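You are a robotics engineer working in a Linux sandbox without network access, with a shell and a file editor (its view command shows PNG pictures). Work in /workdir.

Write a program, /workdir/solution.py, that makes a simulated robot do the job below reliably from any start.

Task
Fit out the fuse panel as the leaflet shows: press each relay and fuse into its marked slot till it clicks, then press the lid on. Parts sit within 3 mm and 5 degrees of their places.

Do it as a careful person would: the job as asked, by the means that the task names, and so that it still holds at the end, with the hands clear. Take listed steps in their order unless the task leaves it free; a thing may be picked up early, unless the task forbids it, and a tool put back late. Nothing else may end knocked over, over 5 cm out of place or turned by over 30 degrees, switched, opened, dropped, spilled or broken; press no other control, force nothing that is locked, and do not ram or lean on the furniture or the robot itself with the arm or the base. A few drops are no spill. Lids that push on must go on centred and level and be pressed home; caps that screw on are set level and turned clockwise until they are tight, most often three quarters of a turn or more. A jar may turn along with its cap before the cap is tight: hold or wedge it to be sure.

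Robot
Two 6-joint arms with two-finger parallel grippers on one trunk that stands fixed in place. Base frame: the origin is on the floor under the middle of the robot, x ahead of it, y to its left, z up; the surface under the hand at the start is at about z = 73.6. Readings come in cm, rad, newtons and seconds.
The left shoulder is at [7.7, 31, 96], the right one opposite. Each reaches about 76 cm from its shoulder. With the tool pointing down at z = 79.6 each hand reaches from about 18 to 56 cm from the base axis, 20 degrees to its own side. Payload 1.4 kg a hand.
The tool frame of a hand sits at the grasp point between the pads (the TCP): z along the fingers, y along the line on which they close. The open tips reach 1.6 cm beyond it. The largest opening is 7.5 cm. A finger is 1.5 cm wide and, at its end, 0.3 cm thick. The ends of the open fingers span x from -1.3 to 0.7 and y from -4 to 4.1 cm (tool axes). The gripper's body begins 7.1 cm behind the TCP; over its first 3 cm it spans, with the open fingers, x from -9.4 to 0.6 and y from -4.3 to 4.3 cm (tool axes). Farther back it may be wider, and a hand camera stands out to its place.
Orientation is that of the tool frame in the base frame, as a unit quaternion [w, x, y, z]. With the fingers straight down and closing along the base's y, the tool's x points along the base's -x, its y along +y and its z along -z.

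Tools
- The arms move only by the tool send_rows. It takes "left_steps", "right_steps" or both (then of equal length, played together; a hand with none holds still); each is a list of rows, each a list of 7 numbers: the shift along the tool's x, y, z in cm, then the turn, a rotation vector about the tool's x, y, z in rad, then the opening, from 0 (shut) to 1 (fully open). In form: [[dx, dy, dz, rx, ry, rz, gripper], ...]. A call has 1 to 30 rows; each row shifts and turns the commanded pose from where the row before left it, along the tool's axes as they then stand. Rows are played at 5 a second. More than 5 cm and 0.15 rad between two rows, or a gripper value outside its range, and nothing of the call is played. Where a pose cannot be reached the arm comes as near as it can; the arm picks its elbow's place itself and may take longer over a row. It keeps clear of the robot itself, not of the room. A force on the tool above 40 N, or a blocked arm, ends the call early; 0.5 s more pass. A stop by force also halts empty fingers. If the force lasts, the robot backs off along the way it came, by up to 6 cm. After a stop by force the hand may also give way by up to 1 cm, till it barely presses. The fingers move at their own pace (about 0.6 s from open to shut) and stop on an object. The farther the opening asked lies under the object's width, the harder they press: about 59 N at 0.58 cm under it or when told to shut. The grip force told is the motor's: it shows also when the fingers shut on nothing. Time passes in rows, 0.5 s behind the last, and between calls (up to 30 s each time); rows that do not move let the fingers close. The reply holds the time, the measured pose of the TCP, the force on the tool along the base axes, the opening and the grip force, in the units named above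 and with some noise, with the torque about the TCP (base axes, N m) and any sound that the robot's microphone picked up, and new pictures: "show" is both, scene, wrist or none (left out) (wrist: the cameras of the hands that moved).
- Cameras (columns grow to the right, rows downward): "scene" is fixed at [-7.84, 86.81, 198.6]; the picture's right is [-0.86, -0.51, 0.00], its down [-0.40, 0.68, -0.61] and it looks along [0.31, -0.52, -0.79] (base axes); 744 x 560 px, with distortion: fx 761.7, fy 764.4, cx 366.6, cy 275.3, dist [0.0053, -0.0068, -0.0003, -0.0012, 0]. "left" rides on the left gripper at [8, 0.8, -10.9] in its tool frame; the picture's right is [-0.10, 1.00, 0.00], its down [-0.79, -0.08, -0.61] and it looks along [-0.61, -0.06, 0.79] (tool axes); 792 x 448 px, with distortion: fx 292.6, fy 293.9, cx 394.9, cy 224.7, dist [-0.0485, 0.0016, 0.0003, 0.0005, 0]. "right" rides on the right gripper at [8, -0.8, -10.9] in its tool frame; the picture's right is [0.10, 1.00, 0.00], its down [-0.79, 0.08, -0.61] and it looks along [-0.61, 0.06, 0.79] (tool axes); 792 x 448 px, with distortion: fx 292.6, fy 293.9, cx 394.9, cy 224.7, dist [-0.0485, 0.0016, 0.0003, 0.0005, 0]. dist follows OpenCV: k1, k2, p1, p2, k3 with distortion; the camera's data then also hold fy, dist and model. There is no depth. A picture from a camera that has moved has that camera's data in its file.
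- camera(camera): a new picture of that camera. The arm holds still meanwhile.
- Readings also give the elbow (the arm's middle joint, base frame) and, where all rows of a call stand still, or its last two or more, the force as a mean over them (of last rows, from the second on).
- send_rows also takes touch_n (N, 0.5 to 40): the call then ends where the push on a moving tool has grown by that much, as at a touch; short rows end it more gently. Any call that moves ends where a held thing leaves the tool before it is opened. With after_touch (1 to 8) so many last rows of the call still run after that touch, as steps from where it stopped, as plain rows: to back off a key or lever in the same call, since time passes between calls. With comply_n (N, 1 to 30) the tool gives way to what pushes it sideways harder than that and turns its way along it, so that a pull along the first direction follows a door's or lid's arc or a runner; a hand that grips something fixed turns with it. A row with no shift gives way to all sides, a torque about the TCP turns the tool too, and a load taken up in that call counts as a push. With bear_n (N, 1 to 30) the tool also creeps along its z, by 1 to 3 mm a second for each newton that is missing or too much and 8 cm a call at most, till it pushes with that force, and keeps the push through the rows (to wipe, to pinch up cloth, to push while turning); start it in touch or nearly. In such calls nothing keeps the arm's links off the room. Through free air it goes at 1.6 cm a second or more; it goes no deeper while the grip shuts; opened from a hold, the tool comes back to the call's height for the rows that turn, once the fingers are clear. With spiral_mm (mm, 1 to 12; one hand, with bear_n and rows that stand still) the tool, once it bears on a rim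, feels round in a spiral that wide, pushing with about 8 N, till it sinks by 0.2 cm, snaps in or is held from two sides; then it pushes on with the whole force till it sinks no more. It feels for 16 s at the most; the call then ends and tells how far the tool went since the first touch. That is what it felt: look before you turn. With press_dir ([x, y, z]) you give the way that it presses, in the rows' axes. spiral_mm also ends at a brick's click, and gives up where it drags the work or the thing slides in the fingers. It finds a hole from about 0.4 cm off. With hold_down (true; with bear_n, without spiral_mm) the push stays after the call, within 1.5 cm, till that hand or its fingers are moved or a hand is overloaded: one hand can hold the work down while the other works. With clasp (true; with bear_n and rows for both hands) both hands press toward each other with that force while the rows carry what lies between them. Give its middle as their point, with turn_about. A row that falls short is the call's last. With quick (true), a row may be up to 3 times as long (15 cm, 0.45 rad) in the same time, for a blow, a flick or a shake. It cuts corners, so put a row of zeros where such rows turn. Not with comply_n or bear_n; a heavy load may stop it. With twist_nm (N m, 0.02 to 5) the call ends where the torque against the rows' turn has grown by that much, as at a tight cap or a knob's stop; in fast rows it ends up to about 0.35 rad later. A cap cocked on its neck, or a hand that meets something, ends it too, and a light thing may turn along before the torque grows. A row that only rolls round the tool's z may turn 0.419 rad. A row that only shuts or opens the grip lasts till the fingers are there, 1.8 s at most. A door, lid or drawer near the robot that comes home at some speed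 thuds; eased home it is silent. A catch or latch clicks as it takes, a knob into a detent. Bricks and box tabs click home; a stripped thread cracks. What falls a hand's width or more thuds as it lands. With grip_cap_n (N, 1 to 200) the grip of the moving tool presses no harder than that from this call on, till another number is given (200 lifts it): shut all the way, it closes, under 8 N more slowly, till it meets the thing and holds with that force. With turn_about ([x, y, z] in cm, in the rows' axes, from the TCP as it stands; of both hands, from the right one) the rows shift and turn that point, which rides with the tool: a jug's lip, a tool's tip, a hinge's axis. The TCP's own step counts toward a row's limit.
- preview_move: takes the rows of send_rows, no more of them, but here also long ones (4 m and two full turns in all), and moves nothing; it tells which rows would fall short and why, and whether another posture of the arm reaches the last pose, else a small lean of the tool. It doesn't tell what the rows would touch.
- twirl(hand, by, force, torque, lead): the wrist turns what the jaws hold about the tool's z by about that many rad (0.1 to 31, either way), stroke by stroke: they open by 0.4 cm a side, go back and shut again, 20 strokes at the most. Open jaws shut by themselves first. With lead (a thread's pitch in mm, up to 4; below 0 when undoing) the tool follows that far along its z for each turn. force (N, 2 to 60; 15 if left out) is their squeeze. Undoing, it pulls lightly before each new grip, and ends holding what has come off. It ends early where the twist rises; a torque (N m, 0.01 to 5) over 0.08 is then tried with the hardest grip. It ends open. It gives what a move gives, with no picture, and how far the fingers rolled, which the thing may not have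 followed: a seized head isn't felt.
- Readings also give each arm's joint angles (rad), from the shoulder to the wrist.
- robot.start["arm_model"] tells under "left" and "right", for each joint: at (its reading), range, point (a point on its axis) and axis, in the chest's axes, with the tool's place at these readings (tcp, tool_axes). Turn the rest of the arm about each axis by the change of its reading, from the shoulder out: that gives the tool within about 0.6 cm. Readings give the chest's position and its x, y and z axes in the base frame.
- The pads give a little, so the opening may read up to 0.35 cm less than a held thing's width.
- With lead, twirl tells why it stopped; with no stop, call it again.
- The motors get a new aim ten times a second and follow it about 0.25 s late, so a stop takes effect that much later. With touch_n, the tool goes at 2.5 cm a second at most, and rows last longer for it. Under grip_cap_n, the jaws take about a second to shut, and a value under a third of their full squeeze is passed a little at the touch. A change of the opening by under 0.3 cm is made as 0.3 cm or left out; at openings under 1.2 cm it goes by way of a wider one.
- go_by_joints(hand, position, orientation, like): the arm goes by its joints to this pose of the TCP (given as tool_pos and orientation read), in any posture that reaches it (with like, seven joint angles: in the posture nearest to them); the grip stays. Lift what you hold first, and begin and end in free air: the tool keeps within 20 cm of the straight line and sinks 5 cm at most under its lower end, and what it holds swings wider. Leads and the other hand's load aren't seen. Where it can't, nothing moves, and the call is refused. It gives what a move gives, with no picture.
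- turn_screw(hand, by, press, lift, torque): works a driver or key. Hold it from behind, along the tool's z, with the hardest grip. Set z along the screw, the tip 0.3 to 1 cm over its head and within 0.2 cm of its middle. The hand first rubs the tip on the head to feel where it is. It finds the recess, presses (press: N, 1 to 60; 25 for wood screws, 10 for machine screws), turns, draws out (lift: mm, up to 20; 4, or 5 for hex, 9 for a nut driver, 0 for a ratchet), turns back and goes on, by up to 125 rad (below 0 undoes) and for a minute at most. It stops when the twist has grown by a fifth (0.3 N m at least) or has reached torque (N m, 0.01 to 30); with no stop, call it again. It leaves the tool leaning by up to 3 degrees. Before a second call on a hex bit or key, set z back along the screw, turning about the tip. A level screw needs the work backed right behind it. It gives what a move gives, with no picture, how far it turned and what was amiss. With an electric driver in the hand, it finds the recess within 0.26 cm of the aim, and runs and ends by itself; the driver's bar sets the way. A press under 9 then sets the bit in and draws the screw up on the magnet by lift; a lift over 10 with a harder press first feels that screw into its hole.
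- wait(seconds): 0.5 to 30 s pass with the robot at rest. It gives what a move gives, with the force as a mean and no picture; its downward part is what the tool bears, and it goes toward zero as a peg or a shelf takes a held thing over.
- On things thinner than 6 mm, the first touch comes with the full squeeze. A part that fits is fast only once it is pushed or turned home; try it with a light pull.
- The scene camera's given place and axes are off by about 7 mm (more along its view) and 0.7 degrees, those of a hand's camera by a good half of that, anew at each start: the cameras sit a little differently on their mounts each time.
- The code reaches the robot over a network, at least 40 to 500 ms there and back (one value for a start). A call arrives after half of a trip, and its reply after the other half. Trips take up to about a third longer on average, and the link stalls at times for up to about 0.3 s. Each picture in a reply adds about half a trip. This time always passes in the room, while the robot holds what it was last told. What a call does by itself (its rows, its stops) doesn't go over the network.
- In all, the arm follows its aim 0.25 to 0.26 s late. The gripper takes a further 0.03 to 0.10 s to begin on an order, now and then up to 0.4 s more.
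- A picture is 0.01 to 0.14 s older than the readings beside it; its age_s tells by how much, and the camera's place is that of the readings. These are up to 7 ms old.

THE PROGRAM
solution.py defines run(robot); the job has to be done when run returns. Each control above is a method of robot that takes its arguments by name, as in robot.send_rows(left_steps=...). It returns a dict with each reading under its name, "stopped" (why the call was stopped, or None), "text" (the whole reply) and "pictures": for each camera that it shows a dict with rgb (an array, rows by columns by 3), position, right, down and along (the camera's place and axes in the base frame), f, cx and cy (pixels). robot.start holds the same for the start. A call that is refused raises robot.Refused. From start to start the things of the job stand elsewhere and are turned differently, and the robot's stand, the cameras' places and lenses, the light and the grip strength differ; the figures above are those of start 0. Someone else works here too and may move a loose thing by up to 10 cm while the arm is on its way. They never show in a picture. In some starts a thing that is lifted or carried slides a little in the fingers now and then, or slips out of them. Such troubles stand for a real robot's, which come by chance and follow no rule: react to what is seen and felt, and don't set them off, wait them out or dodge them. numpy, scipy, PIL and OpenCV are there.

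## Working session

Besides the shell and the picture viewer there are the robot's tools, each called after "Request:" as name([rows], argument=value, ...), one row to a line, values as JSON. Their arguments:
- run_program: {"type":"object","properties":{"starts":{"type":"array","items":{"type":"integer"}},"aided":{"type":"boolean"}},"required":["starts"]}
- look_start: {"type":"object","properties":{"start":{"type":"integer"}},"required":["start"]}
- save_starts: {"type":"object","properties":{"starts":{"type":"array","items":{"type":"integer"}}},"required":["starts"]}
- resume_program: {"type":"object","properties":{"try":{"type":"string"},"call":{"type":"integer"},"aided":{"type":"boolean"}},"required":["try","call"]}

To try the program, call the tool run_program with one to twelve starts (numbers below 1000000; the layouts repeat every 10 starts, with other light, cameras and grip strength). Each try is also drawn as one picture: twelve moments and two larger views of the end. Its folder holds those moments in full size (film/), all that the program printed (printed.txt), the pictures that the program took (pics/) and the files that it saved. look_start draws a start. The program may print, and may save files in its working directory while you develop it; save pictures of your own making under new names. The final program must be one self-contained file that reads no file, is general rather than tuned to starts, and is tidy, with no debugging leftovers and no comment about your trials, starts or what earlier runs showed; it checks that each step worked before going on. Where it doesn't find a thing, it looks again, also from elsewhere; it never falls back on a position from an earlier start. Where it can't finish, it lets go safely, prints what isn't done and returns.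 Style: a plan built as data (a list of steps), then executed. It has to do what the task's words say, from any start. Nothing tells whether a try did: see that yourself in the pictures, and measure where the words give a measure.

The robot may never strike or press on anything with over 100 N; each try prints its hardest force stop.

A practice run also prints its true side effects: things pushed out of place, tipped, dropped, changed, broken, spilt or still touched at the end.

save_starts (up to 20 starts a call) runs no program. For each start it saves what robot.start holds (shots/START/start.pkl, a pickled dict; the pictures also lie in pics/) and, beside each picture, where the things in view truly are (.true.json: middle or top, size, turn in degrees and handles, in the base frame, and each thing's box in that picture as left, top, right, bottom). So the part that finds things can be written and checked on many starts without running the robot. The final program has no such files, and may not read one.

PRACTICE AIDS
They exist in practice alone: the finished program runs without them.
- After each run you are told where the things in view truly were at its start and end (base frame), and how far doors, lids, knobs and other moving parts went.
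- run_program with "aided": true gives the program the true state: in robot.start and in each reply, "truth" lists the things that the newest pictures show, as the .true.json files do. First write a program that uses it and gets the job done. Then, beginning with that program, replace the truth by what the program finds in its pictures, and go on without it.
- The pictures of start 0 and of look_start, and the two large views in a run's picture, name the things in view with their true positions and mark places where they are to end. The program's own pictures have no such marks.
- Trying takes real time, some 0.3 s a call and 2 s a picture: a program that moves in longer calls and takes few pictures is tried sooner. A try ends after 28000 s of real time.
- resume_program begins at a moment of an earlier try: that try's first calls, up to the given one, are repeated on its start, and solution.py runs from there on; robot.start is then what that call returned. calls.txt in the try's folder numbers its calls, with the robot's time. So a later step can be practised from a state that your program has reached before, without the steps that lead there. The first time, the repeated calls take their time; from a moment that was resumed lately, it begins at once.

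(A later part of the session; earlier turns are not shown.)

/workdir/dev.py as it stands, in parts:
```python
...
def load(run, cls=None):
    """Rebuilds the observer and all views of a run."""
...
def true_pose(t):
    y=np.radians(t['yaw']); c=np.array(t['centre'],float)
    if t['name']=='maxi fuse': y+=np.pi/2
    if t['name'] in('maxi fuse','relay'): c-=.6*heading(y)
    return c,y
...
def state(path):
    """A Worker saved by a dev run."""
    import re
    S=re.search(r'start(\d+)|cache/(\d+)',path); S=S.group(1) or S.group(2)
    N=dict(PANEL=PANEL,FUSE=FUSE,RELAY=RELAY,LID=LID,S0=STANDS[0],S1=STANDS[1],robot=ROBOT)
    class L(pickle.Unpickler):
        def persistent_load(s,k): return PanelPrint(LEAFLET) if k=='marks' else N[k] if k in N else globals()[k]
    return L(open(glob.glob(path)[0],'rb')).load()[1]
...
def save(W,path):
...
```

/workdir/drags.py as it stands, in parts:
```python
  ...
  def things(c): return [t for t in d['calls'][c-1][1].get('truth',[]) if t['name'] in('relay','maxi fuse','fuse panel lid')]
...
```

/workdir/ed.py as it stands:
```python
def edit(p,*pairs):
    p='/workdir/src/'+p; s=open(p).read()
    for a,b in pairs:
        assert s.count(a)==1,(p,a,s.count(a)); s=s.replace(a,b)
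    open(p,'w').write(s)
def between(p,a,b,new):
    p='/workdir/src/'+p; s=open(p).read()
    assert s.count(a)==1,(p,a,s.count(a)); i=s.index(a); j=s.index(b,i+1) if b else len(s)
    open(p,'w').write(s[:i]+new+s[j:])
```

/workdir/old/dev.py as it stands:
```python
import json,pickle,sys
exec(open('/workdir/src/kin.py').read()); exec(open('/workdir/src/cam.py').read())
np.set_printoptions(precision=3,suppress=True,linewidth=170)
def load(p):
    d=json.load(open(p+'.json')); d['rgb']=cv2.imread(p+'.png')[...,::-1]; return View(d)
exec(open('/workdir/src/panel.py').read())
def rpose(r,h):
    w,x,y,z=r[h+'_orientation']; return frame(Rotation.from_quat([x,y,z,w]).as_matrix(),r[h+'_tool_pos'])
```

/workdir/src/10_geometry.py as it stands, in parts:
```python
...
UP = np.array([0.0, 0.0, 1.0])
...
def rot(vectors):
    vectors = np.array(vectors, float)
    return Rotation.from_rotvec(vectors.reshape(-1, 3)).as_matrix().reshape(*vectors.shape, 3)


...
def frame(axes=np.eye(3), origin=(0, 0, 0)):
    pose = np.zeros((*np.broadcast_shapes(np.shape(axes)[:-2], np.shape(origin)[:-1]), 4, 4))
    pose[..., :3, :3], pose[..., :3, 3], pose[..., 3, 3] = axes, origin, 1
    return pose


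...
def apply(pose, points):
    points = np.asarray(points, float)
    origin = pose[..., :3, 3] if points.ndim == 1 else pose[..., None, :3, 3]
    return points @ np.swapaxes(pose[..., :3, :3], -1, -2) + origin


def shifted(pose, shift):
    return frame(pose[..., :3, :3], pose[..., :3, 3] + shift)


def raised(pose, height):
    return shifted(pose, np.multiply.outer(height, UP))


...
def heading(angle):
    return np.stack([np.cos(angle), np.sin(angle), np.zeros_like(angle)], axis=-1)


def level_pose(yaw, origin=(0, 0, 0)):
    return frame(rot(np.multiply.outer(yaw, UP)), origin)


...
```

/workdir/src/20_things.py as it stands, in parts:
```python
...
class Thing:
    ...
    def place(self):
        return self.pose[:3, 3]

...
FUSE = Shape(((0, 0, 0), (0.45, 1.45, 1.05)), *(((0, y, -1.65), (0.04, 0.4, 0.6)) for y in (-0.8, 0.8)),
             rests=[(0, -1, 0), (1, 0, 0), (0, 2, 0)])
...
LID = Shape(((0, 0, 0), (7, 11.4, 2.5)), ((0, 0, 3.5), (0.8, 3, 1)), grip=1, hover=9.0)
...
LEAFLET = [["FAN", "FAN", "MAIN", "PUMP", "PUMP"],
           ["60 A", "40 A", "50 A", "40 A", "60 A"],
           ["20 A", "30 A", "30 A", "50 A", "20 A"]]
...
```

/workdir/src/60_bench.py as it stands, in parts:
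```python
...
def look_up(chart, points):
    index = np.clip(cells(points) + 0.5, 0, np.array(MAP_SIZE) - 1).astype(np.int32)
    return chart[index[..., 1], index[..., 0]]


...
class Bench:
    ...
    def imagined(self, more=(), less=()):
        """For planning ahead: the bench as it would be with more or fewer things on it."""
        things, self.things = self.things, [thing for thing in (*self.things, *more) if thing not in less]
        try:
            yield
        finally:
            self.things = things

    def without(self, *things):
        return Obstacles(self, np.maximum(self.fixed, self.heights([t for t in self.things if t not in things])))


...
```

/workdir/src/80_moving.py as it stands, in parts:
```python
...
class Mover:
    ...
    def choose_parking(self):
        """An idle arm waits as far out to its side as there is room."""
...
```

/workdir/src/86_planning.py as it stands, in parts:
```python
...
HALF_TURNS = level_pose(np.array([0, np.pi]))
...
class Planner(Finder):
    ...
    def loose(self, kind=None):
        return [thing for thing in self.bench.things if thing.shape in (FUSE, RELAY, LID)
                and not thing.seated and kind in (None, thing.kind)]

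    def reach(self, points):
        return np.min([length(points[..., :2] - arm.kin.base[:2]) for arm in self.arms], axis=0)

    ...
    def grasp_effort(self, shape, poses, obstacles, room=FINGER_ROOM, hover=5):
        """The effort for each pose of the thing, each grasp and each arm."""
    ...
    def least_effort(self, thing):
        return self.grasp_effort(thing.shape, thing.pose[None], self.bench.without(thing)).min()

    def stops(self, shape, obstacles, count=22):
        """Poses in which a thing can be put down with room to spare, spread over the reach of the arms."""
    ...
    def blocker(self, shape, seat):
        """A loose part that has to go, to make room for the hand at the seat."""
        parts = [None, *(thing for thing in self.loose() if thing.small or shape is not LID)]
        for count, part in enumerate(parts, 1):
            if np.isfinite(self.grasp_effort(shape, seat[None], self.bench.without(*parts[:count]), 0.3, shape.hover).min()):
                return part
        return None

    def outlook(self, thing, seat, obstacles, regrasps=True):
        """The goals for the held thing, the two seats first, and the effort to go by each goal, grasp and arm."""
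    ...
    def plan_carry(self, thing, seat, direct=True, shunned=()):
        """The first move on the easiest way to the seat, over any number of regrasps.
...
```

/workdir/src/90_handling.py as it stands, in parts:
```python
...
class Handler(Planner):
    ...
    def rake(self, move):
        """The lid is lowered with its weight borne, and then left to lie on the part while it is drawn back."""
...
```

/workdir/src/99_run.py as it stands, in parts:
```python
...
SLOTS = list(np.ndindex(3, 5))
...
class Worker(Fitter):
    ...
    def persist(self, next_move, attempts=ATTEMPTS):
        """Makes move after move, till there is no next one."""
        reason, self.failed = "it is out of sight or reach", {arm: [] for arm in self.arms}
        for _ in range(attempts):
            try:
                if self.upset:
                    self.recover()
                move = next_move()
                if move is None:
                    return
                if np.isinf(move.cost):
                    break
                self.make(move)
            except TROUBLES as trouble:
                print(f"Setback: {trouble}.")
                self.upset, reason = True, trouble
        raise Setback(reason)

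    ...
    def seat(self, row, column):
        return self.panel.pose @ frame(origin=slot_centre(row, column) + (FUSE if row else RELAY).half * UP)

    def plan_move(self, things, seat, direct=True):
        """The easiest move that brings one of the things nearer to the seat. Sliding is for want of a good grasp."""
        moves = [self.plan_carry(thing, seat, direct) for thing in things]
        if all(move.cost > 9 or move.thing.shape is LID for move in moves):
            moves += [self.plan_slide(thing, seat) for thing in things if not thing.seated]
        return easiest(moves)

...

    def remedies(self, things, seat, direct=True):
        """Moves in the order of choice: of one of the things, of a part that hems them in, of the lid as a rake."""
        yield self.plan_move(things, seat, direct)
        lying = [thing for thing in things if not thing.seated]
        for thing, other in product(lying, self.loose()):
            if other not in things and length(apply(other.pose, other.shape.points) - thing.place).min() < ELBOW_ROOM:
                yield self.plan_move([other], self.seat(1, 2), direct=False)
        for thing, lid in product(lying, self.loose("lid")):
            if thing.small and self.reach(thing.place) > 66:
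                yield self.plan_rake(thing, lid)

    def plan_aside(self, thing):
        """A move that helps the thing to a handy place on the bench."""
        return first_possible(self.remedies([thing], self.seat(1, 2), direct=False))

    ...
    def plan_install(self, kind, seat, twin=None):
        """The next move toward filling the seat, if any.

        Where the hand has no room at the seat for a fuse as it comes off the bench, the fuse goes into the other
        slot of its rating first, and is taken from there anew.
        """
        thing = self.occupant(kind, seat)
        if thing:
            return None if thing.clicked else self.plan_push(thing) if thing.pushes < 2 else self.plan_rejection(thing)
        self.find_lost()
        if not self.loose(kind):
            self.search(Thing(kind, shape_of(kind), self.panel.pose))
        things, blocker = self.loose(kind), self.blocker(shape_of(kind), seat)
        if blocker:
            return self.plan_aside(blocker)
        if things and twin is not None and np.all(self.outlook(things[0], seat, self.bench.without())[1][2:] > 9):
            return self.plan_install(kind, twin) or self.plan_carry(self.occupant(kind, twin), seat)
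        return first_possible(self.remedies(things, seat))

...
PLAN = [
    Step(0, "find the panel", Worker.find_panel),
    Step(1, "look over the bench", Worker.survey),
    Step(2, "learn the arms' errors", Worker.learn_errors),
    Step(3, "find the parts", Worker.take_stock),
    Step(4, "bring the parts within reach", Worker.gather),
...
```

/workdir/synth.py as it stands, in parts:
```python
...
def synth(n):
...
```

```bash
cd /workdir && cat > /tmp/a.py <<'E'
import json,glob,cv2,numpy as np
fs=sorted(glob.glob('runs/052_start147/pics/*.png'),key=lambda f:int(f.split('/')[-1].split('_')[0]))
print(len(fs))
for f in fs[-24:]:
    j=json.load(open(f[:-4]+'.json')); print(f.split('/')[-1],j['position'],j['along'])
ims=[]
for f in fs[-12:]:
    im=cv2.resize(cv2.imread(f),None,fx=.6,fy=.6); cv2.putText(im,f.split('/')[-1],(5,20),0,.7,(0,255,255),2); ims.append(im)
cv2.imwrite('v/m.png',np.vstack([np.hstack(ims[i:i+3]) for i in range(0,12,3)]))
E
python3 - < /tmp/a.py; ls runs/052_start147/film
```

```text
185
589_right.png [45.27, -30.91, 89.88] [0.0144, -0.0225, -0.9996]
591_right.png [53.68, -6.09, 86.3] [0.9782, 0.2066, -0.02]
604_left.png [46.3, 7.04, 88.61] [0.5287, 0.7184, -0.4521]
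607_left.png [45.87, 6.84, 84.61] [0.5412, 0.7114, -0.4485]
609_left.png [45.95, 6.68, 83.28] [0.5488, 0.7047, -0.4497]
611_left.png [50.7, 18.14, 86.66] [0.1062, -0.8866, -0.4502]
618_right.png [52.0, 4.4, 95.47] [0.0397, -0.0064, -0.9992]
620_right.png [51.74, 4.69, 91.27] [0.019, -0.0057, -0.9998]
622_right.png [51.71, 4.76, 90.2] [0.0385, 0.0043, -0.9993]
624_right.png [54.27, -10.17, 86.45] [0.9779, 0.2089, -0.0133]
637_left.png [34.2, 18.71, 90.87] [0.631, -0.4537, -0.6293]
640_left.png [34.21, 18.39, 87.06] [0.6213, -0.471, -0.6263]
643_left.png [34.34, 18.28, 85.73] [0.6243, -0.4695, -0.6244]
645_left.png [31.77, 12.12, 88.69] [0.2987, 0.707, -0.641]
651_left.png [34.67, 23.4, 95.05] [0.0811, 0.0016, -0.9967]
653_left.png [34.55, 23.49, 91.41] [0.0716, -0.003, -0.9974]
655_left.png [34.92, 23.5, 89.99] [0.0778, -0.0017, -0.997]
657_left.png [46.47, 8.0, 87.21] [0.9951, 0.0931, 0.0359]
669_left.png [45.02, 47.92, 84.88] [0.9207, 0.3112, -0.2355]
680_left.png [38.31, 46.05, 84.93] [0.9216, 0.3067, -0.2378]
681_left.png [53.48, 28.32, 85.47] [0.4891, -0.8496, -0.1975]
685_left.png [53.26, 28.09, 80.0] [0.4834, -0.853, -0.1968]
687_left.png [53.32, 28.2, 84.85] [0.4846, -0.8517, -0.1991]
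688_left.png [35.27, 36.15, 82.91] [0.0399, -0.9732, -0.2264]
00_0s.png
01_41s.png
02_85s.png
03_168s.png
04_250s.png
05_357s.png
06_563s.png
07_782s.png
08_1018s.png
09_1195s.png
10_1401s.png
11_1605s.png
```

View /workdir/v/m.png

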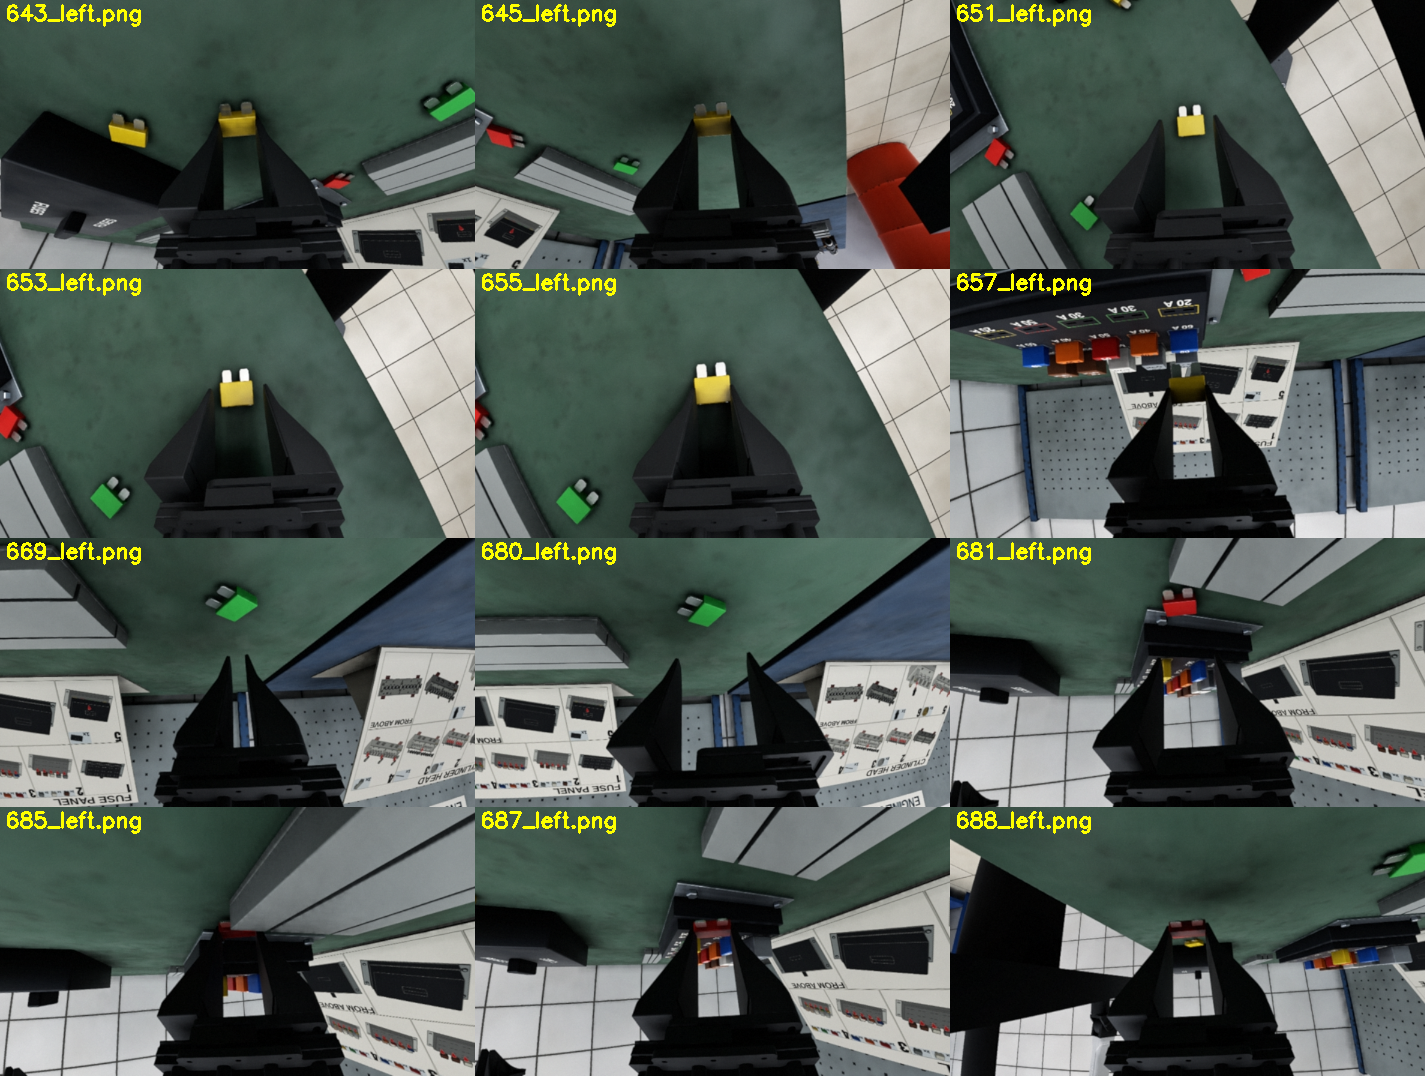

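```bash
cd /workdir && ls -t cache | head -30 | tr '\n' ' '; cat t4.py; cat synth.py; sed -n 1,140p src/20_things.py
```

```text
81.pkl 221.pkl 819537.pkl 82.pkl 247.pkl 62.pkl 67.pkl 64.pkl 112.pkl 45.pkl 110.pkl 80.pkl 19.pkl 1.pkl 28.pkl 57.pkl 83.pkl 14.pkl 20.pkl 108.pkl 102.pkl 107.pkl 105.pkl 109.pkl 104.pkl 103.pkl 15.pkl 101.pkl 100.pkl 106.pkl """t4.py [starts]: dry run of the planner from cached states"""
from synth import *
from multiprocessing import Pool
cv2.setNumThreads(1)
def lean(T): return round(np.degrees(np.arctan2(-T[2,0],-T[2,2])))
def f(S):
    o=synth(int(S[1:])) if S[0]=='s' else state(f'cache/{S}.pkl'); o.choose_parking(); t0=time.time(); out=[]; n=[0]
    lost=[t.kind for t in o.bench.things if t.lost]
    for t in o.bench.things: t.lost=False
    def make(m):
        s=f'{m.action[0]}{m.arm.name[0]}'; n[0]+=1
        if m.cost>(4 if m.action=='fit' else 7) or m.thing.shape is LID: s+=f'({lean(m.thing.pose@m.grasp)},{lean(m.goal@m.grasp)}|{m.cost:.0f})'
        if m.action=='drag': s+=f'[{min(length((m.thing.place-a.kin.base)[:2]) for a in o.arms):.0f} d{length(m.goal[:3,3]-m.thing.place):.0f} r{abs((m.goal@m.grasp)[2,1]):.1f}]'
        if m.action=='rake':
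            s+=f'[{m.part.kind} {o.reach(m.part.place):.0f}>{o.reach(m.part.place+m.pull):.0f} sl{np.arcsin(abs(m.goal[2,1])):.2f}]'; m.part.pose=shifted(m.part.pose,m.pull); m.goal=m.thing.pose
        m.thing.pose=m.goal; m.thing.seated=m.thing.clicked=m.action=='fit'
        if len(s)>2: out.append(f'{k}:'+s)
    o.make=make; o.search=lambda t:None
    for k,s in list(enumerate(PLAN))[4:21]:
        try: s.action(o,*s.arguments)
        except Setback as e: out.append(f'{k}:FAIL')
    print(S,f'{time.time()-t0:.0f}s',__import__('resource').getrusage(0).ru_maxrss>>10,'MB',len(o.bench.things),lost,n[0],'moves',' '.join(out),flush=True)
with Pool(2) as p: p.map(f,sys.argv[1:] or sorted((f[6:-4] for f in glob.glob('cache/*.pkl')),key=lambda s:(s[-1],s)),1)
"""synthetic Worker states for saved shots, by moving a cached state of the same layout"""
from dev import *
REF={0:100,1:101,2:22,3:103,4:104,5:15,6:106,7:57,8:8,9:109}
def parts(n):
    T={}
    for f in glob.glob(f'/workdir/shots/{n}/pics/*.true.json'):
        for t in json.load(open(f))['things']:
            if t['name'] in('relay','maxi fuse','fuse panel lid'): T[(t['name'],*t['centre'])]=t
    P=np.array([true_pose(t)[0] for t in T.values()]); return P[:,0]+1j*P[:,1],min(t['foot_top_z'][0] for t in T.values())
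def placement(n,W):
    p,level=parts(n); Q=np.array([t.place for t in W.bench.things[3:]]); c=Q[:,0]+1j*Q[:,1]; best=(9e9,)
    for i,j in product(range(len(c)),repeat=2):
        for k,l in ((0,-1),(1,-2),(3,-3)):
            if i!=j and abs(abs(c[i]-c[j])-abs(p[k]-p[l]))<.6:
                a=(p[k]-p[l])/(c[i]-c[j]); a/=abs(a); b=p[k]-a*c[i]; e=np.minimum(np.abs((a*c+b)[:,None]-p).min(0),2).mean()
                if e<best[0]: best=e,a,b
    e,a,b=best; assert e<.7,(n,e); return level_pose(np.angle(a),[b.real,b.imag,level-W.bench.level])
def synth(n):
    R=state(f'cache/{REF[n%10]}.pkl'); M=placement(n,R); W=Worker(shot(n)); b=W.bench
    b.things=R.bench.things; W.panel=R.panel; b.level=R.bench.level+M[2,3]
    for t in b.things: t.pose=M@t.pose; t.lost=False
    rect=lambda x,y:fill_hull(blank_map(),cells(apply(W.panel.pose,grid(x,y,[0]))),1)>0
    b.top=rect([-40,48],[-64,64]); A=np.column_stack([M[:2,:2],cells(apply(M,[*MAP_ORIGIN,0]))])
    tall=(cv2.warpAffine((R.bench.fixed==TALL).astype(np.uint8),A,MAP_SIZE)>0)&rect([17,48],[-35,35]); b.bare=b.top&~tall
    room=fill_hull(blank_map(),np.vstack([np.argwhere(b.top)[:,::-1],cells(b.robot_outline)]),1)>0
    b.inland=distance_to((fill_hull(blank_map(),cells(apply(b.chest,CORNERS*PLATE_HALF)),1)>0)|~b.top)
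    b.fixed=np.where(room,tall*TALL,WALL).astype(np.float32); W.choose_parking(); W.views=[]; return W
if __name__=='__main__':
    for L in range(10):
        R=state(f'cache/{REF[L]}.pkl'); C=[]
        for n in [*range(L,100,10),*range(200+L,260,10)]:
            M=placement(n,R); P=M@R.panel.pose; v=np.array([*P[:2,3],np.degrees(rotvec(P)[2])])
            far=sorted(round(min(length(apply(M,t.place)[:2]-[6,y]) for y in(30,-30))) for t in R.bench.things if t.small)[-3:]
            for c in C:
                if length(c[0]-v)<3: c[1].append(n); break
            else: C.append((v,[n],far))
        print(' | '.join(f"{c[1][0]}x{len(c[1])} {c[0].round().astype(int)} {c[2]}" for c in C))
# ---------------------------------------------------------------- the things of the job


class Shape:
    """A thing made of boxes (centre, half size). The first is its body; z is up once it is fitted.

    Its rests are the poses in which it can lie or stand on a level top, given as quarter turns about x, y and z.
    Its grip is the box by which it is held; it is lifted and lowered straight by its hover height.
    """

    def __init__(self, *boxes, rests=((0, 0, 0),), grip=0, hover=5.0):
        self.boxes, self.hover = np.array(boxes, float), hover
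        self.body, self.grip, self.half = self.boxes[0], self.boxes[grip], self.boxes[0, 1]
        self.corners = self.boxes[:, :1] + CORNERS * self.boxes[:, 1:]
        self.points = np.vstack([centre + grid(*(np.linspace(-h, h, 2 + int(h / 1.5)) for h in half))
                                 for centre, half in self.boxes])
        turned = frame(Rotation.from_euler("XYZ", np.array(rests) * np.pi / 2).as_matrix())
        self.rests = raised(turned, -apply(turned, self.points)[..., 2].min(axis=-1))


@dataclass(eq=False)
class Thing:
    """A lost thing has to be searched for; a vouched one is taken to be in its place, whatever a picture shows."""

    kind: str
    shape: Shape
    pose: np.ndarray
    seated: bool = False
    clicked: bool = False
    lost: bool = False
    vouched: bool = False
    doubts: int = 0
    slides: int = 0
    pushes: int = 0

    @property
    def place(self):
        return self.pose[:3, 3]

    @property
    def top(self):
        return np.append(self.place[:2], apply(self.pose, self.shape.corners[0])[:, 2].max())

    @property
    def small(self):
        return self.shape in (FUSE, RELAY)

    @property
    def on_edge(self):
        return self.shape is FUSE and abs(self.pose[2, 0]) < 0.5


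PITCH = 4.4
PANEL_HALF = np.array([6.6, 11.0])
PANEL_HEIGHT = 4.0
SEAT_DEPTH = 1.2
PANEL = Shape(((0, 0, -2), (6.6, 11, 2)), ((0, 0, -3.5), (6.6, 13.2, 0.5)), ((7.6, 0, -2.3), (1, 1.3, 1.3)))
FUSE = Shape(((0, 0, 0), (0.45, 1.45, 1.05)), *(((0, y, -1.65), (0.04, 0.4, 0.6)) for y in (-0.8, 0.8)),
             rests=[(0, -1, 0), (1, 0, 0), (0, 2, 0)])
RELAY = Shape(((0, 0, 0), (1.4, 1.4, 1.3)), *(((x, y, -1.9), (0.04, 0.32, 0.6)) for x, y in grid([-0.8, 0.8], [-0.8, 0.8])),
              rests=[(0, -1, 1), (0, -1, 0), (0, 2, 0), (0, 0, 0)])
LID = Shape(((0, 0, 0), (7, 11.4, 2.5)), ((0, 0, 3.5), (0.8, 3, 1)), grip=1, hover=9.0)
STANDS = Shape(((0, 0, 0), (5, 10.5, 0.9))), Shape(((0, 0, 0), (2.6, 10, 0.9)))
COLOURS = {
    "FAN": (150, 150, 150), "MAIN": (225, 225, 220), "PUMP": (150, 90, 55),
    "20 A": (235, 215, 50), "30 A": (65, 185, 75), "40 A": (240, 140, 45),
    "50 A": (205, 50, 40), "60 A": (50, 110, 205),
}
LEAFLET = [["FAN", "FAN", "MAIN", "PUMP", "PUMP"],
           ["60 A", "40 A", "50 A", "40 A", "60 A"],
           ["20 A", "30 A", "30 A", "50 A", "20 A"]]


def shape_of(kind):
    return LID if kind == "lid" else RELAY if kind in LEAFLET[0] else FUSE


def slot_centre(row, column):
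    """Panel axes: x to the relay row, y to the left, z up from its top."""
    return np.array([(1 - row) * PITCH, (2 - column) * PITCH, 0.0])
```

```bash
cd /workdir && cat > t20.py <<'E'
"""The end state of 052/147, rebuilt on cached states."""
from dev import *
def stuck(S):
    o=state(f'cache/{S}.pkl'); o.choose_parking()
    for t in o.bench.things: t.lost=False
    for r,c in SLOTS[:11]:
        t=o.loose(LEAFLET[r][c])[0]; t.pose=o.seat(r,c); t.seated=t.clicked=True
    def lay(t,x,y,yaw):
        c,a=true_pose(dict(name='maxi fuse' if t.small else 'lid',centre=[x,y,o.bench.level],yaw=yaw))
        t.pose=level_pose(a if t.small else a-np.pi/2,c)@t.shape.rests[0]
    g=o.loose('30 A'); lay(g[0],51,27.2,117); lay(g[1],51,49.2,164)
    lay(o.loose('50 A')[0],35.7,22.7,6); lay(o.loose('20 A')[0],37.6,4.7,30); lay(o.loose('lid')[0],39.6,-10,-86)
    return o
if __name__=='__main__':
  for S in sys.argv[1:]:
    o=stuck(S); print(S,o.panel.place)
    for c in range(1,5):
        k=LEAFLET[2][c]; seat=o.seat(2,c); t=o.loose(k)[0]
        e=o.grasp_effort(FUSE,seat@HALF_TURNS,o.bench.without(),.3,5)
        e2=o.grasp_effort(FUSE,seat@HALF_TURNS,o.bench.without(*o.loose()),.3,5)
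        b=o.blocker(FUSE,seat); m=o.plan_install(k,seat)
        print(' ',k,'feasible',np.isfinite(e).sum((0,1)),'without loose',np.isfinite(e2).sum((0,1)),'blocker',b and b.kind,'->',m.action,m.thing and m.thing.kind,m.cost)
    lid=o.loose('lid')[0]
    print('  lid effort',o.least_effort(lid),'aside',o.plan_aside(lid).cost,'at fuse seat',o.grasp_effort(LID,o.seat(1,2)@HALF_TURNS,o.bench.without(lid),.3,9).min(),
          'true seat',o.grasp_effort(LID,raised(o.panel.pose,1.3)@HALF_TURNS,o.bench.without(lid),.3,9).min(), 'stops',len(o.stops(LID,o.bench.without(lid))))
    print(np.unique(o.stops(LID,o.bench.without(lid))[:,:2,3],axis=0).T)
E
python3 t20.py 67 57 247 819537
```

```text
67 [66.94  1.53 78.75]
  30 A feasible [4 2] without loose [12 10] blocker None ->  None inf
  30 A feasible [2 4] without loose [10 12] blocker None ->  None inf
  50 A feasible [0 4] without loose [ 6 12] blocker None ->  None inf
  20 A feasible [0 4] without loose [ 0 12] blocker None -> drag 20 A 15.508847695838988
  lid effort 0.12580875 aside 5.844826805590236 at fuse seat 1.5039291 true seat 1.4791452 stops 142
[[ 34.  34.  40.  44.  44.  44.  46.  46.  48.  48.  48.  48.  48.  48.  50.  52.  58.  66.]
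 [ 38.  44.  38. -20. -16. -10. -30. -24. -46. -40. -34. -14. -10.  -6.   0. -50. -52. -52.]]
57 [66.91  1.39 78.79]
  30 A feasible [4 2] without loose [12 10] blocker None ->  None inf
  30 A feasible [2 4] without loose [10 12] blocker None ->  None inf
  50 A feasible [0 4] without loose [ 6 12] blocker None ->  None inf
  20 A feasible [0 4] without loose [ 0 12] blocker None -> drag 20 A 15.560960305403304
  lid effort 0.12597871 aside 5.882626382398989 at fuse seat 1.5227888 true seat 1.4997401 stops 150
[[ 34.  34.  38.  40.  44.  44.  44.  46.  46.  48.  48.  48.  48.  48.  48.  52.  58.  66.]
 [ 40.  46.  42.  38. -20. -16. -10. -30. -24. -46. -40. -34. -14. -10.  -6. -50. -52. -52.]]
247 [66.9   1.42 78.81]
  30 A feasible [4 2] without loose [12 10] blocker None ->  None inf
  30 A feasible [2 4] without loose [10 12] blocker None ->  None inf
  50 A feasible [0 4] without loose [ 6 12] blocker None ->  None inf
  20 A feasible [0 4] without loose [ 0 12] blocker None -> drag 20 A 15.546219233355655
  lid effort 0.12589103 aside 5.881733458632592 at fuse seat 1.5287158 true seat 1.5063636 stops 148
[[ 34.  36.  40.  42.  44.  44.  46.  46.  46.  48.  48.  48.  48.  48.  50.  50.  54.  60.  66.]
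 [ 42.  48.  38. -14. -20. -10. -36. -30. -24. -48. -40. -14. -10.  -6. -52. -44. -50. -52. -50.]]
819537 [67.01  1.48 78.92]
  30 A feasible [4 2] without loose [12 10] blocker None ->  None inf
  30 A feasible [2 4] without loose [10 12] blocker None ->  None inf
  50 A feasible [0 4] without loose [ 6 12] blocker None ->  None inf
  20 A feasible [0 4] without loose [ 0 12] blocker None -> drag 20 A 15.525362019693157
  lid effort 0.126091 aside 5.8943846998248395 at fuse seat 1.5218309 true seat 1.4988297 stops 156
[[ 34.  34.  38.  40.  44.  44.  46.  46.  46.  48.  48.  48.  48.  48.  48.  50.  52.  58.  66.]
 [ 38.  44.  42.  38. -16. -10. -30. -26. -20. -46. -40. -34. -14. -10.  -6.   0. -50. -52. -52.]]
```

```bash
cd /workdir && cp -r src old/src_c && cat > /tmp/a.py <<'E'
from ed import *
edit('99_run.py',
('''    def remedies(self, things, seat, direct=True):
        """Moves in the order of choice: of one of the things, of a part that hems them in, of the lid as a rake."""
        yield self.plan_move(things, seat, direct)
''','''    def reliefs(self, things, seat, direct):
        """Moves of the other loose things that bar every way to the seat, to places where they do not."""
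        def possible(less, more=()):
            with self.bench.imagined(more, less):
                return any(np.isfinite(self.plan_carry(thing, seat, direct).cost) for thing in things)

        barring = others = [other for other in self.loose() if other not in things]
        if not possible(others):
            return
        for other in others:
            fewer = [thing for thing in barring if thing is not other]
            barring = fewer if possible(fewer) else barring
        for other in barring:
            move, shunned = self.plan_carry(other, self.seat(1, 2), False), []
            while np.isfinite(move.cost) and not possible(barring, [replace(other, pose=move.goal)]):
                shunned.append(move.goal[:3, 3])
                move = self.plan_carry(other, self.seat(1, 2), False, shunned)
            yield move

    def remedies(self, things, seat, direct=True):
        """Moves in the order of choice: of one of the things, of what bars their way or hems them in, of the lid as a rake."""
        yield self.plan_move(things, seat, direct)
        yield from self.reliefs(things, seat, direct)
'''),
('''        if things and twin is not None and np.all(self.outlook(things[0], seat, self.bench.without())[1][2:] > 9):
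''','''        fixed = self.bench.without(*self.loose())
        if things and twin is not None and np.all(self.outlook(things[0], seat, fixed)[1][2:] > 9):
'''),
('"it is out of sight or reach"','"it is out of sight, or no way to move it was found"'))
E
python3 - < /tmp/a.py; cat > /tmp/a.py <<'E'
from t20 import *
for S in (67,247):
    o=stuck(S); t0=time.time()
    def make(m):
        print('  ',m.action,m.thing.kind,m.arm.name,f'{m.cost:.1f}',m.thing.place[:2],m.goal[:2,3],f'{time.time()-t0:.0f}s')
        m.thing.pose=m.goal; m.thing.seated=m.thing.clicked=m.action=='fit'
    o.make=make; o.search=lambda t:None
    for s in PLAN[16:21]:
        print(s.title)
        try: s.action(o,*s.arguments)
        except Setback as e: print('FAIL',e)
E
python3 - < /tmp/a.py; nproc; free -g
```

```text
fit 30 A into slot 2 of row 3
   carry lid right 5.8 [ 39.6 -10. ] [ 46. -30.] 6s
   carry 30 A left 3.3 [51.53 27.47] [46. 26.] 7s
   fit 30 A left 1.3 [46. 26.] [61.9   5.19] 8s
fit 30 A into slot 3 of row 3
   carry 30 A left 3.6 [51.17 49.78] [42. 32.] 9s
   fit 30 A left 1.5 [42. 32.] [62.59  0.85] 10s
fit 50 A into slot 4 of row 3
   fit 50 A left 3.1 [35.76 22.1 ] [63.28 -3.5 ] 10s
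fit 20 A into slot 5 of row 3
   fit 20 A right 1.2 [37.9   4.18] [63.97 -7.85] 11s
press the lid on
   fit lid right 3.8 [ 46. -30.] [66.94  1.53] 11s
fit 30 A into slot 2 of row 3
   carry lid right 5.9 [ 39.6 -10. ] [ 46. -30.] 6s
   carry 30 A left 3.3 [51.53 27.47] [46. 26.] 7s
   fit 30 A left 1.3 [46. 26.] [61.88  5.09] 8s
fit 30 A into slot 3 of row 3
   carry 30 A left 3.6 [51.17 49.78] [34. 34.] 9s
   fit 30 A left 1.5 [34. 34.] [62.55  0.75] 9s
fit 50 A into slot 4 of row 3
   fit 50 A left 3.1 [35.76 22.1 ] [63.23 -3.6 ] 10s
fit 20 A into slot 5 of row 3
   fit 20 A right 1.2 [37.9   4.18] [63.9  -7.95] 11s
press the lid on
   fit lid right 3.9 [ 46. -30.] [66.9   1.42] 11s
2
               total        used        free      shared  buff/cache   available
Mem:               3           0           3           0           0           3
Swap:              0           0           0
```

```bash
cd /workdir && cat src/90_handling.py
```

```text
# ---------------------------------------------------------------- handling

DRAG_PUSH = 4.0
DRAG_SLIP = 0.055
LID_WEIGHT = 2.0


class Handler(Planner):
    """Picks things up, puts them down and drags them."""

    def above(self, arm, pose, height):
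        """The tool pose raised as far as the arm can reach, up to that height."""
        poses = self.bench.over(pose, np.linspace(height, 1, 5))
        return poses[np.argmax(arm.margin(arm.kin.solve(poses)) > 0.01)]

    def hover(self, arm, pose, height):
        """Goes to that height over the tool pose, and gives the view from there."""
        goal = self.above(arm, pose, height)
        self.travel(arm, arm.kin.solve(goal), still=1, show="wrist")
        view = arm.look()
        arm.anchor()
        if length(difference(goal, arm.pose)[:3]) > (5 if arm.load and arm.load.shape is LID else 2.5):
            raise Setback(f"something holds the {arm.name} arm back")
        return view

    def approach(self, move, opening, height):
        move.arm.opening = opening
        self.confirm(move.thing, self.hover(move.arm, move.thing.pose @ move.grasp, height))

    def settle(self, arm, pose, tolerance, tries=3):
        """Corrects the tool's place till it is within the tolerance along each of its axes."""
        for _ in range(tries):
            if np.all(np.abs(difference(pose, arm.pose)[:3]) < tolerance):
                break
            arm.slide(pose, 0.3)

    def rise(self, arm, height=5.0):
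        """Lifts the hand, and tells whether it has come free."""
        goal = self.above(arm, arm.pose, height)
        arm.slide(goal)
        if length(difference(goal, arm.pose)[:3]) > 1.5:
            arm.anchor()
        return length(difference(goal, arm.pose)[:3]) < 2.5

    def grip(self, move):
        """Shuts the fingers on the thing and notes how it sits between them. Close looks help only from above."""
        arm, thing, shape = move.arm, move.thing, move.thing.shape
        from_above = (thing.pose @ move.grasp)[2, 0] > -0.5
        self.approach(move, grip_width(shape) + finger_room(thing), shape.hover)
        arm.slide(raised(thing.pose @ move.grasp, 1.4), still=1, show="wrist" if from_above else "none")
        if from_above:
            self.refine(thing, arm.look(), 0.45)
        self.settle(arm, thing.pose @ move.grasp, [0.17, 0.25, 0.2])
        off, thing.lost = difference(thing.pose @ move.grasp, arm.pose), True
        if length(off[:3]) > 0.6:
            raise Setback(f"something keeps the fingers from the {thing.kind}")
        arm.set_opening(0, show="wrist")
        if not -0.4 < arm.width - grip_width(shape, move.grasp) < 0.08:
            thing.seated &= arm.width > 0.4
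            raise Setback(f"the fingers missed the {thing.kind}")
        view, hold = arm.look(), inverse(nudge(move.grasp, off * [1, 0, 1, 0, 1, 0]))
        if from_above and self.hidden(thing, view) == 0 and shape is not LID:
            pose, _ = snap(view, shape.grip, view.tool @ hold, level_spread(thing.pose, 0.15, 0.01), 0.3, held=True)
            hold = inverse(view.tool) @ pose
        arm.load, arm.hold, arm.imprint, thing.lost = thing, hold, Imprint(view, shape, hold), False
        return view

    def pull_out(self, arm):
        """Pulls harder and harder, till the held thing comes out of its seat."""
        thing, tool, point = arm.load, arm.pose, arm.hold[:3, 3]
        thing.seated = False
        for force in range(3, 30, 3):
            arm.ramp((arm.pushing(raised(tool, 0.3), force * UP, point), 3))
            if (arm.pose_under(force * UP, point) - tool)[2, 3] > 1:
                return
        thing.seated = True
        self.let_go(arm, 0.6)
        raise Setback(f"the {thing.kind} is stuck")

    def pick(self, move):
        view = self.grip(move)
        if move.thing.seated:
            self.pull_out(move.arm)
        self.rise(move.arm, move.thing.shape.hover)
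        if self.hidden(move.thing, view):
            move.arm.imprint = Imprint(move.arm.look(), move.thing.shape, move.arm.hold)

    def bring(self, arm, pose, height):
        """Carries the held thing to over that pose. Gives the view from there, and whether the thing has slid."""
        view = self.hover(arm, pose @ inverse(arm.hold), height)
        if abs(arm.width - arm.imprint.width) > 0.4:
            raise Setback(f"the {arm.load.kind} has slipped")
        slide = arm.imprint.slide(view)
        if slide is not None:
            print(f"Setback: the {arm.load.kind} has slid in the fingers.")
            arm.hold = slide @ arm.hold
            arm.imprint = Imprint(view, arm.load.shape, arm.hold)
        return view, slide is not None

    def let_go(self, arm, room=FINGER_ROOM):
        arm.load = None
        arm.set_opening(arm.width + room)
        self.rise(arm)

    def put_down(self, move):
        arm, thing, pose = move.arm, move.thing, move.goal
        self.bring(arm, pose, thing.shape.hover - 2)
        tool = pose @ inverse(arm.hold)
        arm.slide(raised(tool, 0.4))
        arm.ramp((arm.pushing(tool, -1.5 * UP, arm.hold[:3, 3]), 4))
        thing.pose = shifted(pose, ((arm.pose @ arm.hold)[:3, 3] - pose[:3, 3]) * [1, 1, 0])
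        self.let_go(arm)

    def carry(self, move):
        self.pick(move)
        self.put_down(move)

    def paces(self, arm, start, end, grasp):
        """Tool poses, one to a row, that take a thing along; slowly, as joints that trail their commands would lift the tips."""
        step, shares = difference(start, end), np.linspace(0, 1, 41)
        turns = np.abs(np.diff(arm.kin.solve(nudge(start, np.outer(shares, step)) @ grasp), axis=0)).max(axis=1)
        rows = np.append(0, np.cumsum(np.maximum(turns / 0.018, length(step[:3]) / 20)))
        return nudge(start, np.outer(np.interp([0, 0, 0.3, *np.arange(1, rows[-1] + 1)], rows, shares), step)) @ grasp

    def drag(self, move):
        arm, thing = move.arm, move.thing
        self.approach(move, 1.2 if abs((thing.pose @ move.grasp)[2, 1]) < 0.1 else 0.0, 3)
        tools = self.paces(arm, thing.pose, move.goal, move.grasp)
        self.settle(arm, raised(tools[0], 0.4), 0.2)
        arm.ramp((arm.pushing(tools[0], -0.7 * DRAG_PUSH * UP), 4))
        arm.stroke(tools, DRAG_PUSH * (0.3 * unit(move.goal[:3, 3] - thing.place) - UP))
        arm.ramp((arm.pushing(arm.pose_under(-DRAG_PUSH * UP), -2 * UP), 2))
        thing.pose = shifted(move.goal, (arm.pose - tools[-1] - DRAG_SLIP * (move.goal - thing.pose))[:3, 3] * [1, 1, 0])
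        self.rise(arm, 3.5)
        arm.set_opening(FULL_OPENING - 2, show="wrist")
        self.confirm(thing, arm.look())

    def tug(self, move):
        """The fingers shut no farther than needed, lest one that alone meets the handle shove the lid away."""
        arm, lid, width = move.arm, move.thing, grip_width(LID, move.grasp.round())
        self.approach(move, FULL_OPENING, LID.hover)
        tools, lid.lost = self.paces(arm, lid.pose, move.goal, move.grasp), True
        arm.slide(raised(tools[0], 1.4))
        self.settle(arm, tools[0], 0.17)
        arm.set_opening(width - 0.8)
        if arm.width > width - 0.45:
            lid.pose = move.goal
            arm.stroke(tools, LID_WEIGHT / 2 * UP)
        self.let_go(arm)

    def topple(self, move):
        self.approach(move, 0.0, 3)
        move.thing.lost = True
        for pose in move.thing.pose, move.goal:
            move.arm.slide(pose @ move.grasp, 0.2)
        self.rise(move.arm)

    def rake(self, move):
        """The lid is lowered with its weight borne, and then left to lie on the part while it is drawn back."""
        arm, part = move.arm, move.part
        self.pick(move)
        self.bring(arm, move.goal, LID.hover)
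        tools = self.paces(arm, move.goal, shifted(move.goal, move.pull), inverse(arm.hold))
        part.pose, part.lost = shifted(part.pose, move.pull), True
        arm.ramp(*((arm.pushing(raised(tools[0], height), LID_WEIGHT * UP, arm.hold[:3, 3]), 6) for height in (3, 0)))
        arm.stroke(tools, unit(move.pull) - 0.7 * UP)
        self.rise(arm, LID.hover)
        self.put_down(self.plan_put_down(arm))
```

```bash
cd /workdir && ls cache | tr '\n' ' ' && cat > t21.py <<'E'
"""t21.py first last [caches]: dry runs of the planner with chance disturbances; dead ends are saved in dead/"""
from synth import *
from multiprocessing import Pool
cv2.setNumThreads(1); os.makedirs('dead',exist_ok=True)
def f(job):
    S,seed=job; R=np.random.default_rng([seed,int(S.lstrip('s'))])
    o=synth(int(S[1:])) if S[0]=='s' else state(f'cache/{S}.pkl'); o.choose_parking(); o.random=R; t0=time.time(); out=[]; n=[0]; hist=[]
    d=R.normal(size=3)*[.1,.1,0]
    for t in o.bench.things: t.lost=False; t.pose=shifted(t.pose,d)
    def jog(p,cm,rad): return frame(rot(R.normal()*rad*UP)@p[:3,:3],p[:3,3]+R.normal(size=3)*[cm,cm,0])
    def free(t,p):
        ob=o.bench.without(t); return look_up(np.minimum(ob.flat[...,0],o.bench.inland),apply(p,t.shape.points)).min()>.3
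    def place(t,p,cm,rad):
        q=jog(p,cm,rad); t.pose=q if free(t,q) else p
    def make(m):
        n[0]+=1; t=m.thing; hist.append(f'{k} {m.action} {t.kind} {m.arm.name} {m.cost:.1f} {t.place[:2]} {m.goal[:2,3]}')
        if not t.seated and R.random()<.04:
            for _ in range(20):
                q=shifted(jog(t.pose,0,.3),heading(R.uniform(0,6.3))*R.uniform(3,10))
                if free(t,q) and o.reach(q[:3,3])<max(o.reach(t.place),66): t.pose=q; hist.append(f'  nudged {q[:2,3]}'); return
        if m.action in('fit','carry') and t.small and R.random()<.01:
            p=t.place+(m.goal[:3,3]-t.place)*R.random(); p[2]=o.bench.level
            q=jog(level_pose(0,p)@t.shape.rests[R.integers(len(t.shape.rests))],2,9)
            if free(t,q): t.pose=q; t.seated=t.clicked=False; hist.append(f'  dropped {q[:2,3]}'); return
        if m.action=='rake': place(m.part,shifted(m.part.pose,m.pull),.8,.4); m.goal=t.pose
        if m.action=='fit': t.pose=m.goal
        elif m.action=='topple':
            p=m.goal[:3,3].copy(); p[2]=o.bench.level; t.pose=level_pose(R.uniform(0,6.3),p)@t.shape.rests[0]
        else: place(t,m.goal,*((.5,.15) if m.action=='drag' else (.15,.03)))
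        t.seated=t.clicked=m.action=='fit'
    o.make=make; o.search=lambda t:None
    rel=o.reliefs
    def reliefs(*a):
        for m in rel(*a):
            if np.isfinite(m.cost): out.append(f'{k}:relief({m.thing.kind})')
            yield m
    o.reliefs=reliefs; undone=[]
    for k in [*range(4,20),*range(-19,-4)[::-1],20]:
        if k<0:
            k=-k
            if k not in undone: continue
            undone.remove(k)
        s=PLAN[k]
        try: s.action(o,*s.arguments)
        except Setback as e:
            out.append(f'{k}:fail'); undone.append(k)
            w=copy(o); [delattr(w,a) for a in('make','search','reliefs')]; save(w,f'dead/start{S.lstrip("s")}_{seed}_{k}.pkl'); open(f'dead/start{S.lstrip("s")}_{seed}.txt','w').write('\n'.join(hist))
    print(S,seed,f'{time.time()-t0:.0f}s',n[0],'moves',' '.join(out),'DEAD'*bool(undone),flush=True)
CASES=sys.argv[3:] or '100 20 1 101 22 12 103 43 104 14 105 15 45 106 16 107 57 8 108 28 109 19 67 81 247'.split()
with Pool(2) as p: p.map(f,[(S,k) for k in range(int(sys.argv[1]),int(sys.argv[2])+1) for S in CASES],1)
E
python3 t21.py 0 1 > v/t21a.txt 2>&1; cat v/t21a.txt
```

```text
1.pkl 100.pkl 101.pkl 102.pkl 103.pkl 104.pkl 105.pkl 106.pkl 107.pkl 108.pkl 109.pkl 110.pkl 112.pkl 12.pkl 14.pkl 15.pkl 16.pkl 19.pkl 20.pkl 22.pkl 221.pkl 247.pkl 28.pkl 43.pkl 45.pkl 57.pkl 62.pkl 64.pkl 67.pkl 79.pkl 8.pkl 80.pkl 81.pkl 819537.pkl 82.pkl 83.pkl 
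Still running in the background as job /tmp/bash_jobs.1000/e069fcc157f0 (pid 21211).
```

```bash
cd /workdir && cat v/t21a.txt
```

```text
20 0 70s 38 moves  
100 0 72s 39 moves  
101 0 53s 34 moves  
1 0 75s 41 moves  
22 0 53s 33 moves  
103 0 57s 35 moves  
12 0 130s 62 moves  
43 0 79s 40 moves  
104 0 62s 39 moves  
14 0 67s 35 moves  
105 0 90s 42 moves  
15 0 87s 42 moves  
45 0 86s 43 moves  
106 0 55s 32 moves  
16 0 65s 34 moves  
107 0 64s 31 moves  
57 0 136s 54 moves  
8 0 139s 60 moves  
108 0 56s 36 moves  
109 0 58s 33 moves  
28 0 140s 57 moves  
19 0 71s 40 moves  
81 0 81s 39 moves  
67 0 125s 48 moves  
100 1 77s 39 moves  
247 0 125s 48 moves  
20 1 82s 45 moves  
1 1 78s 42 moves  
```

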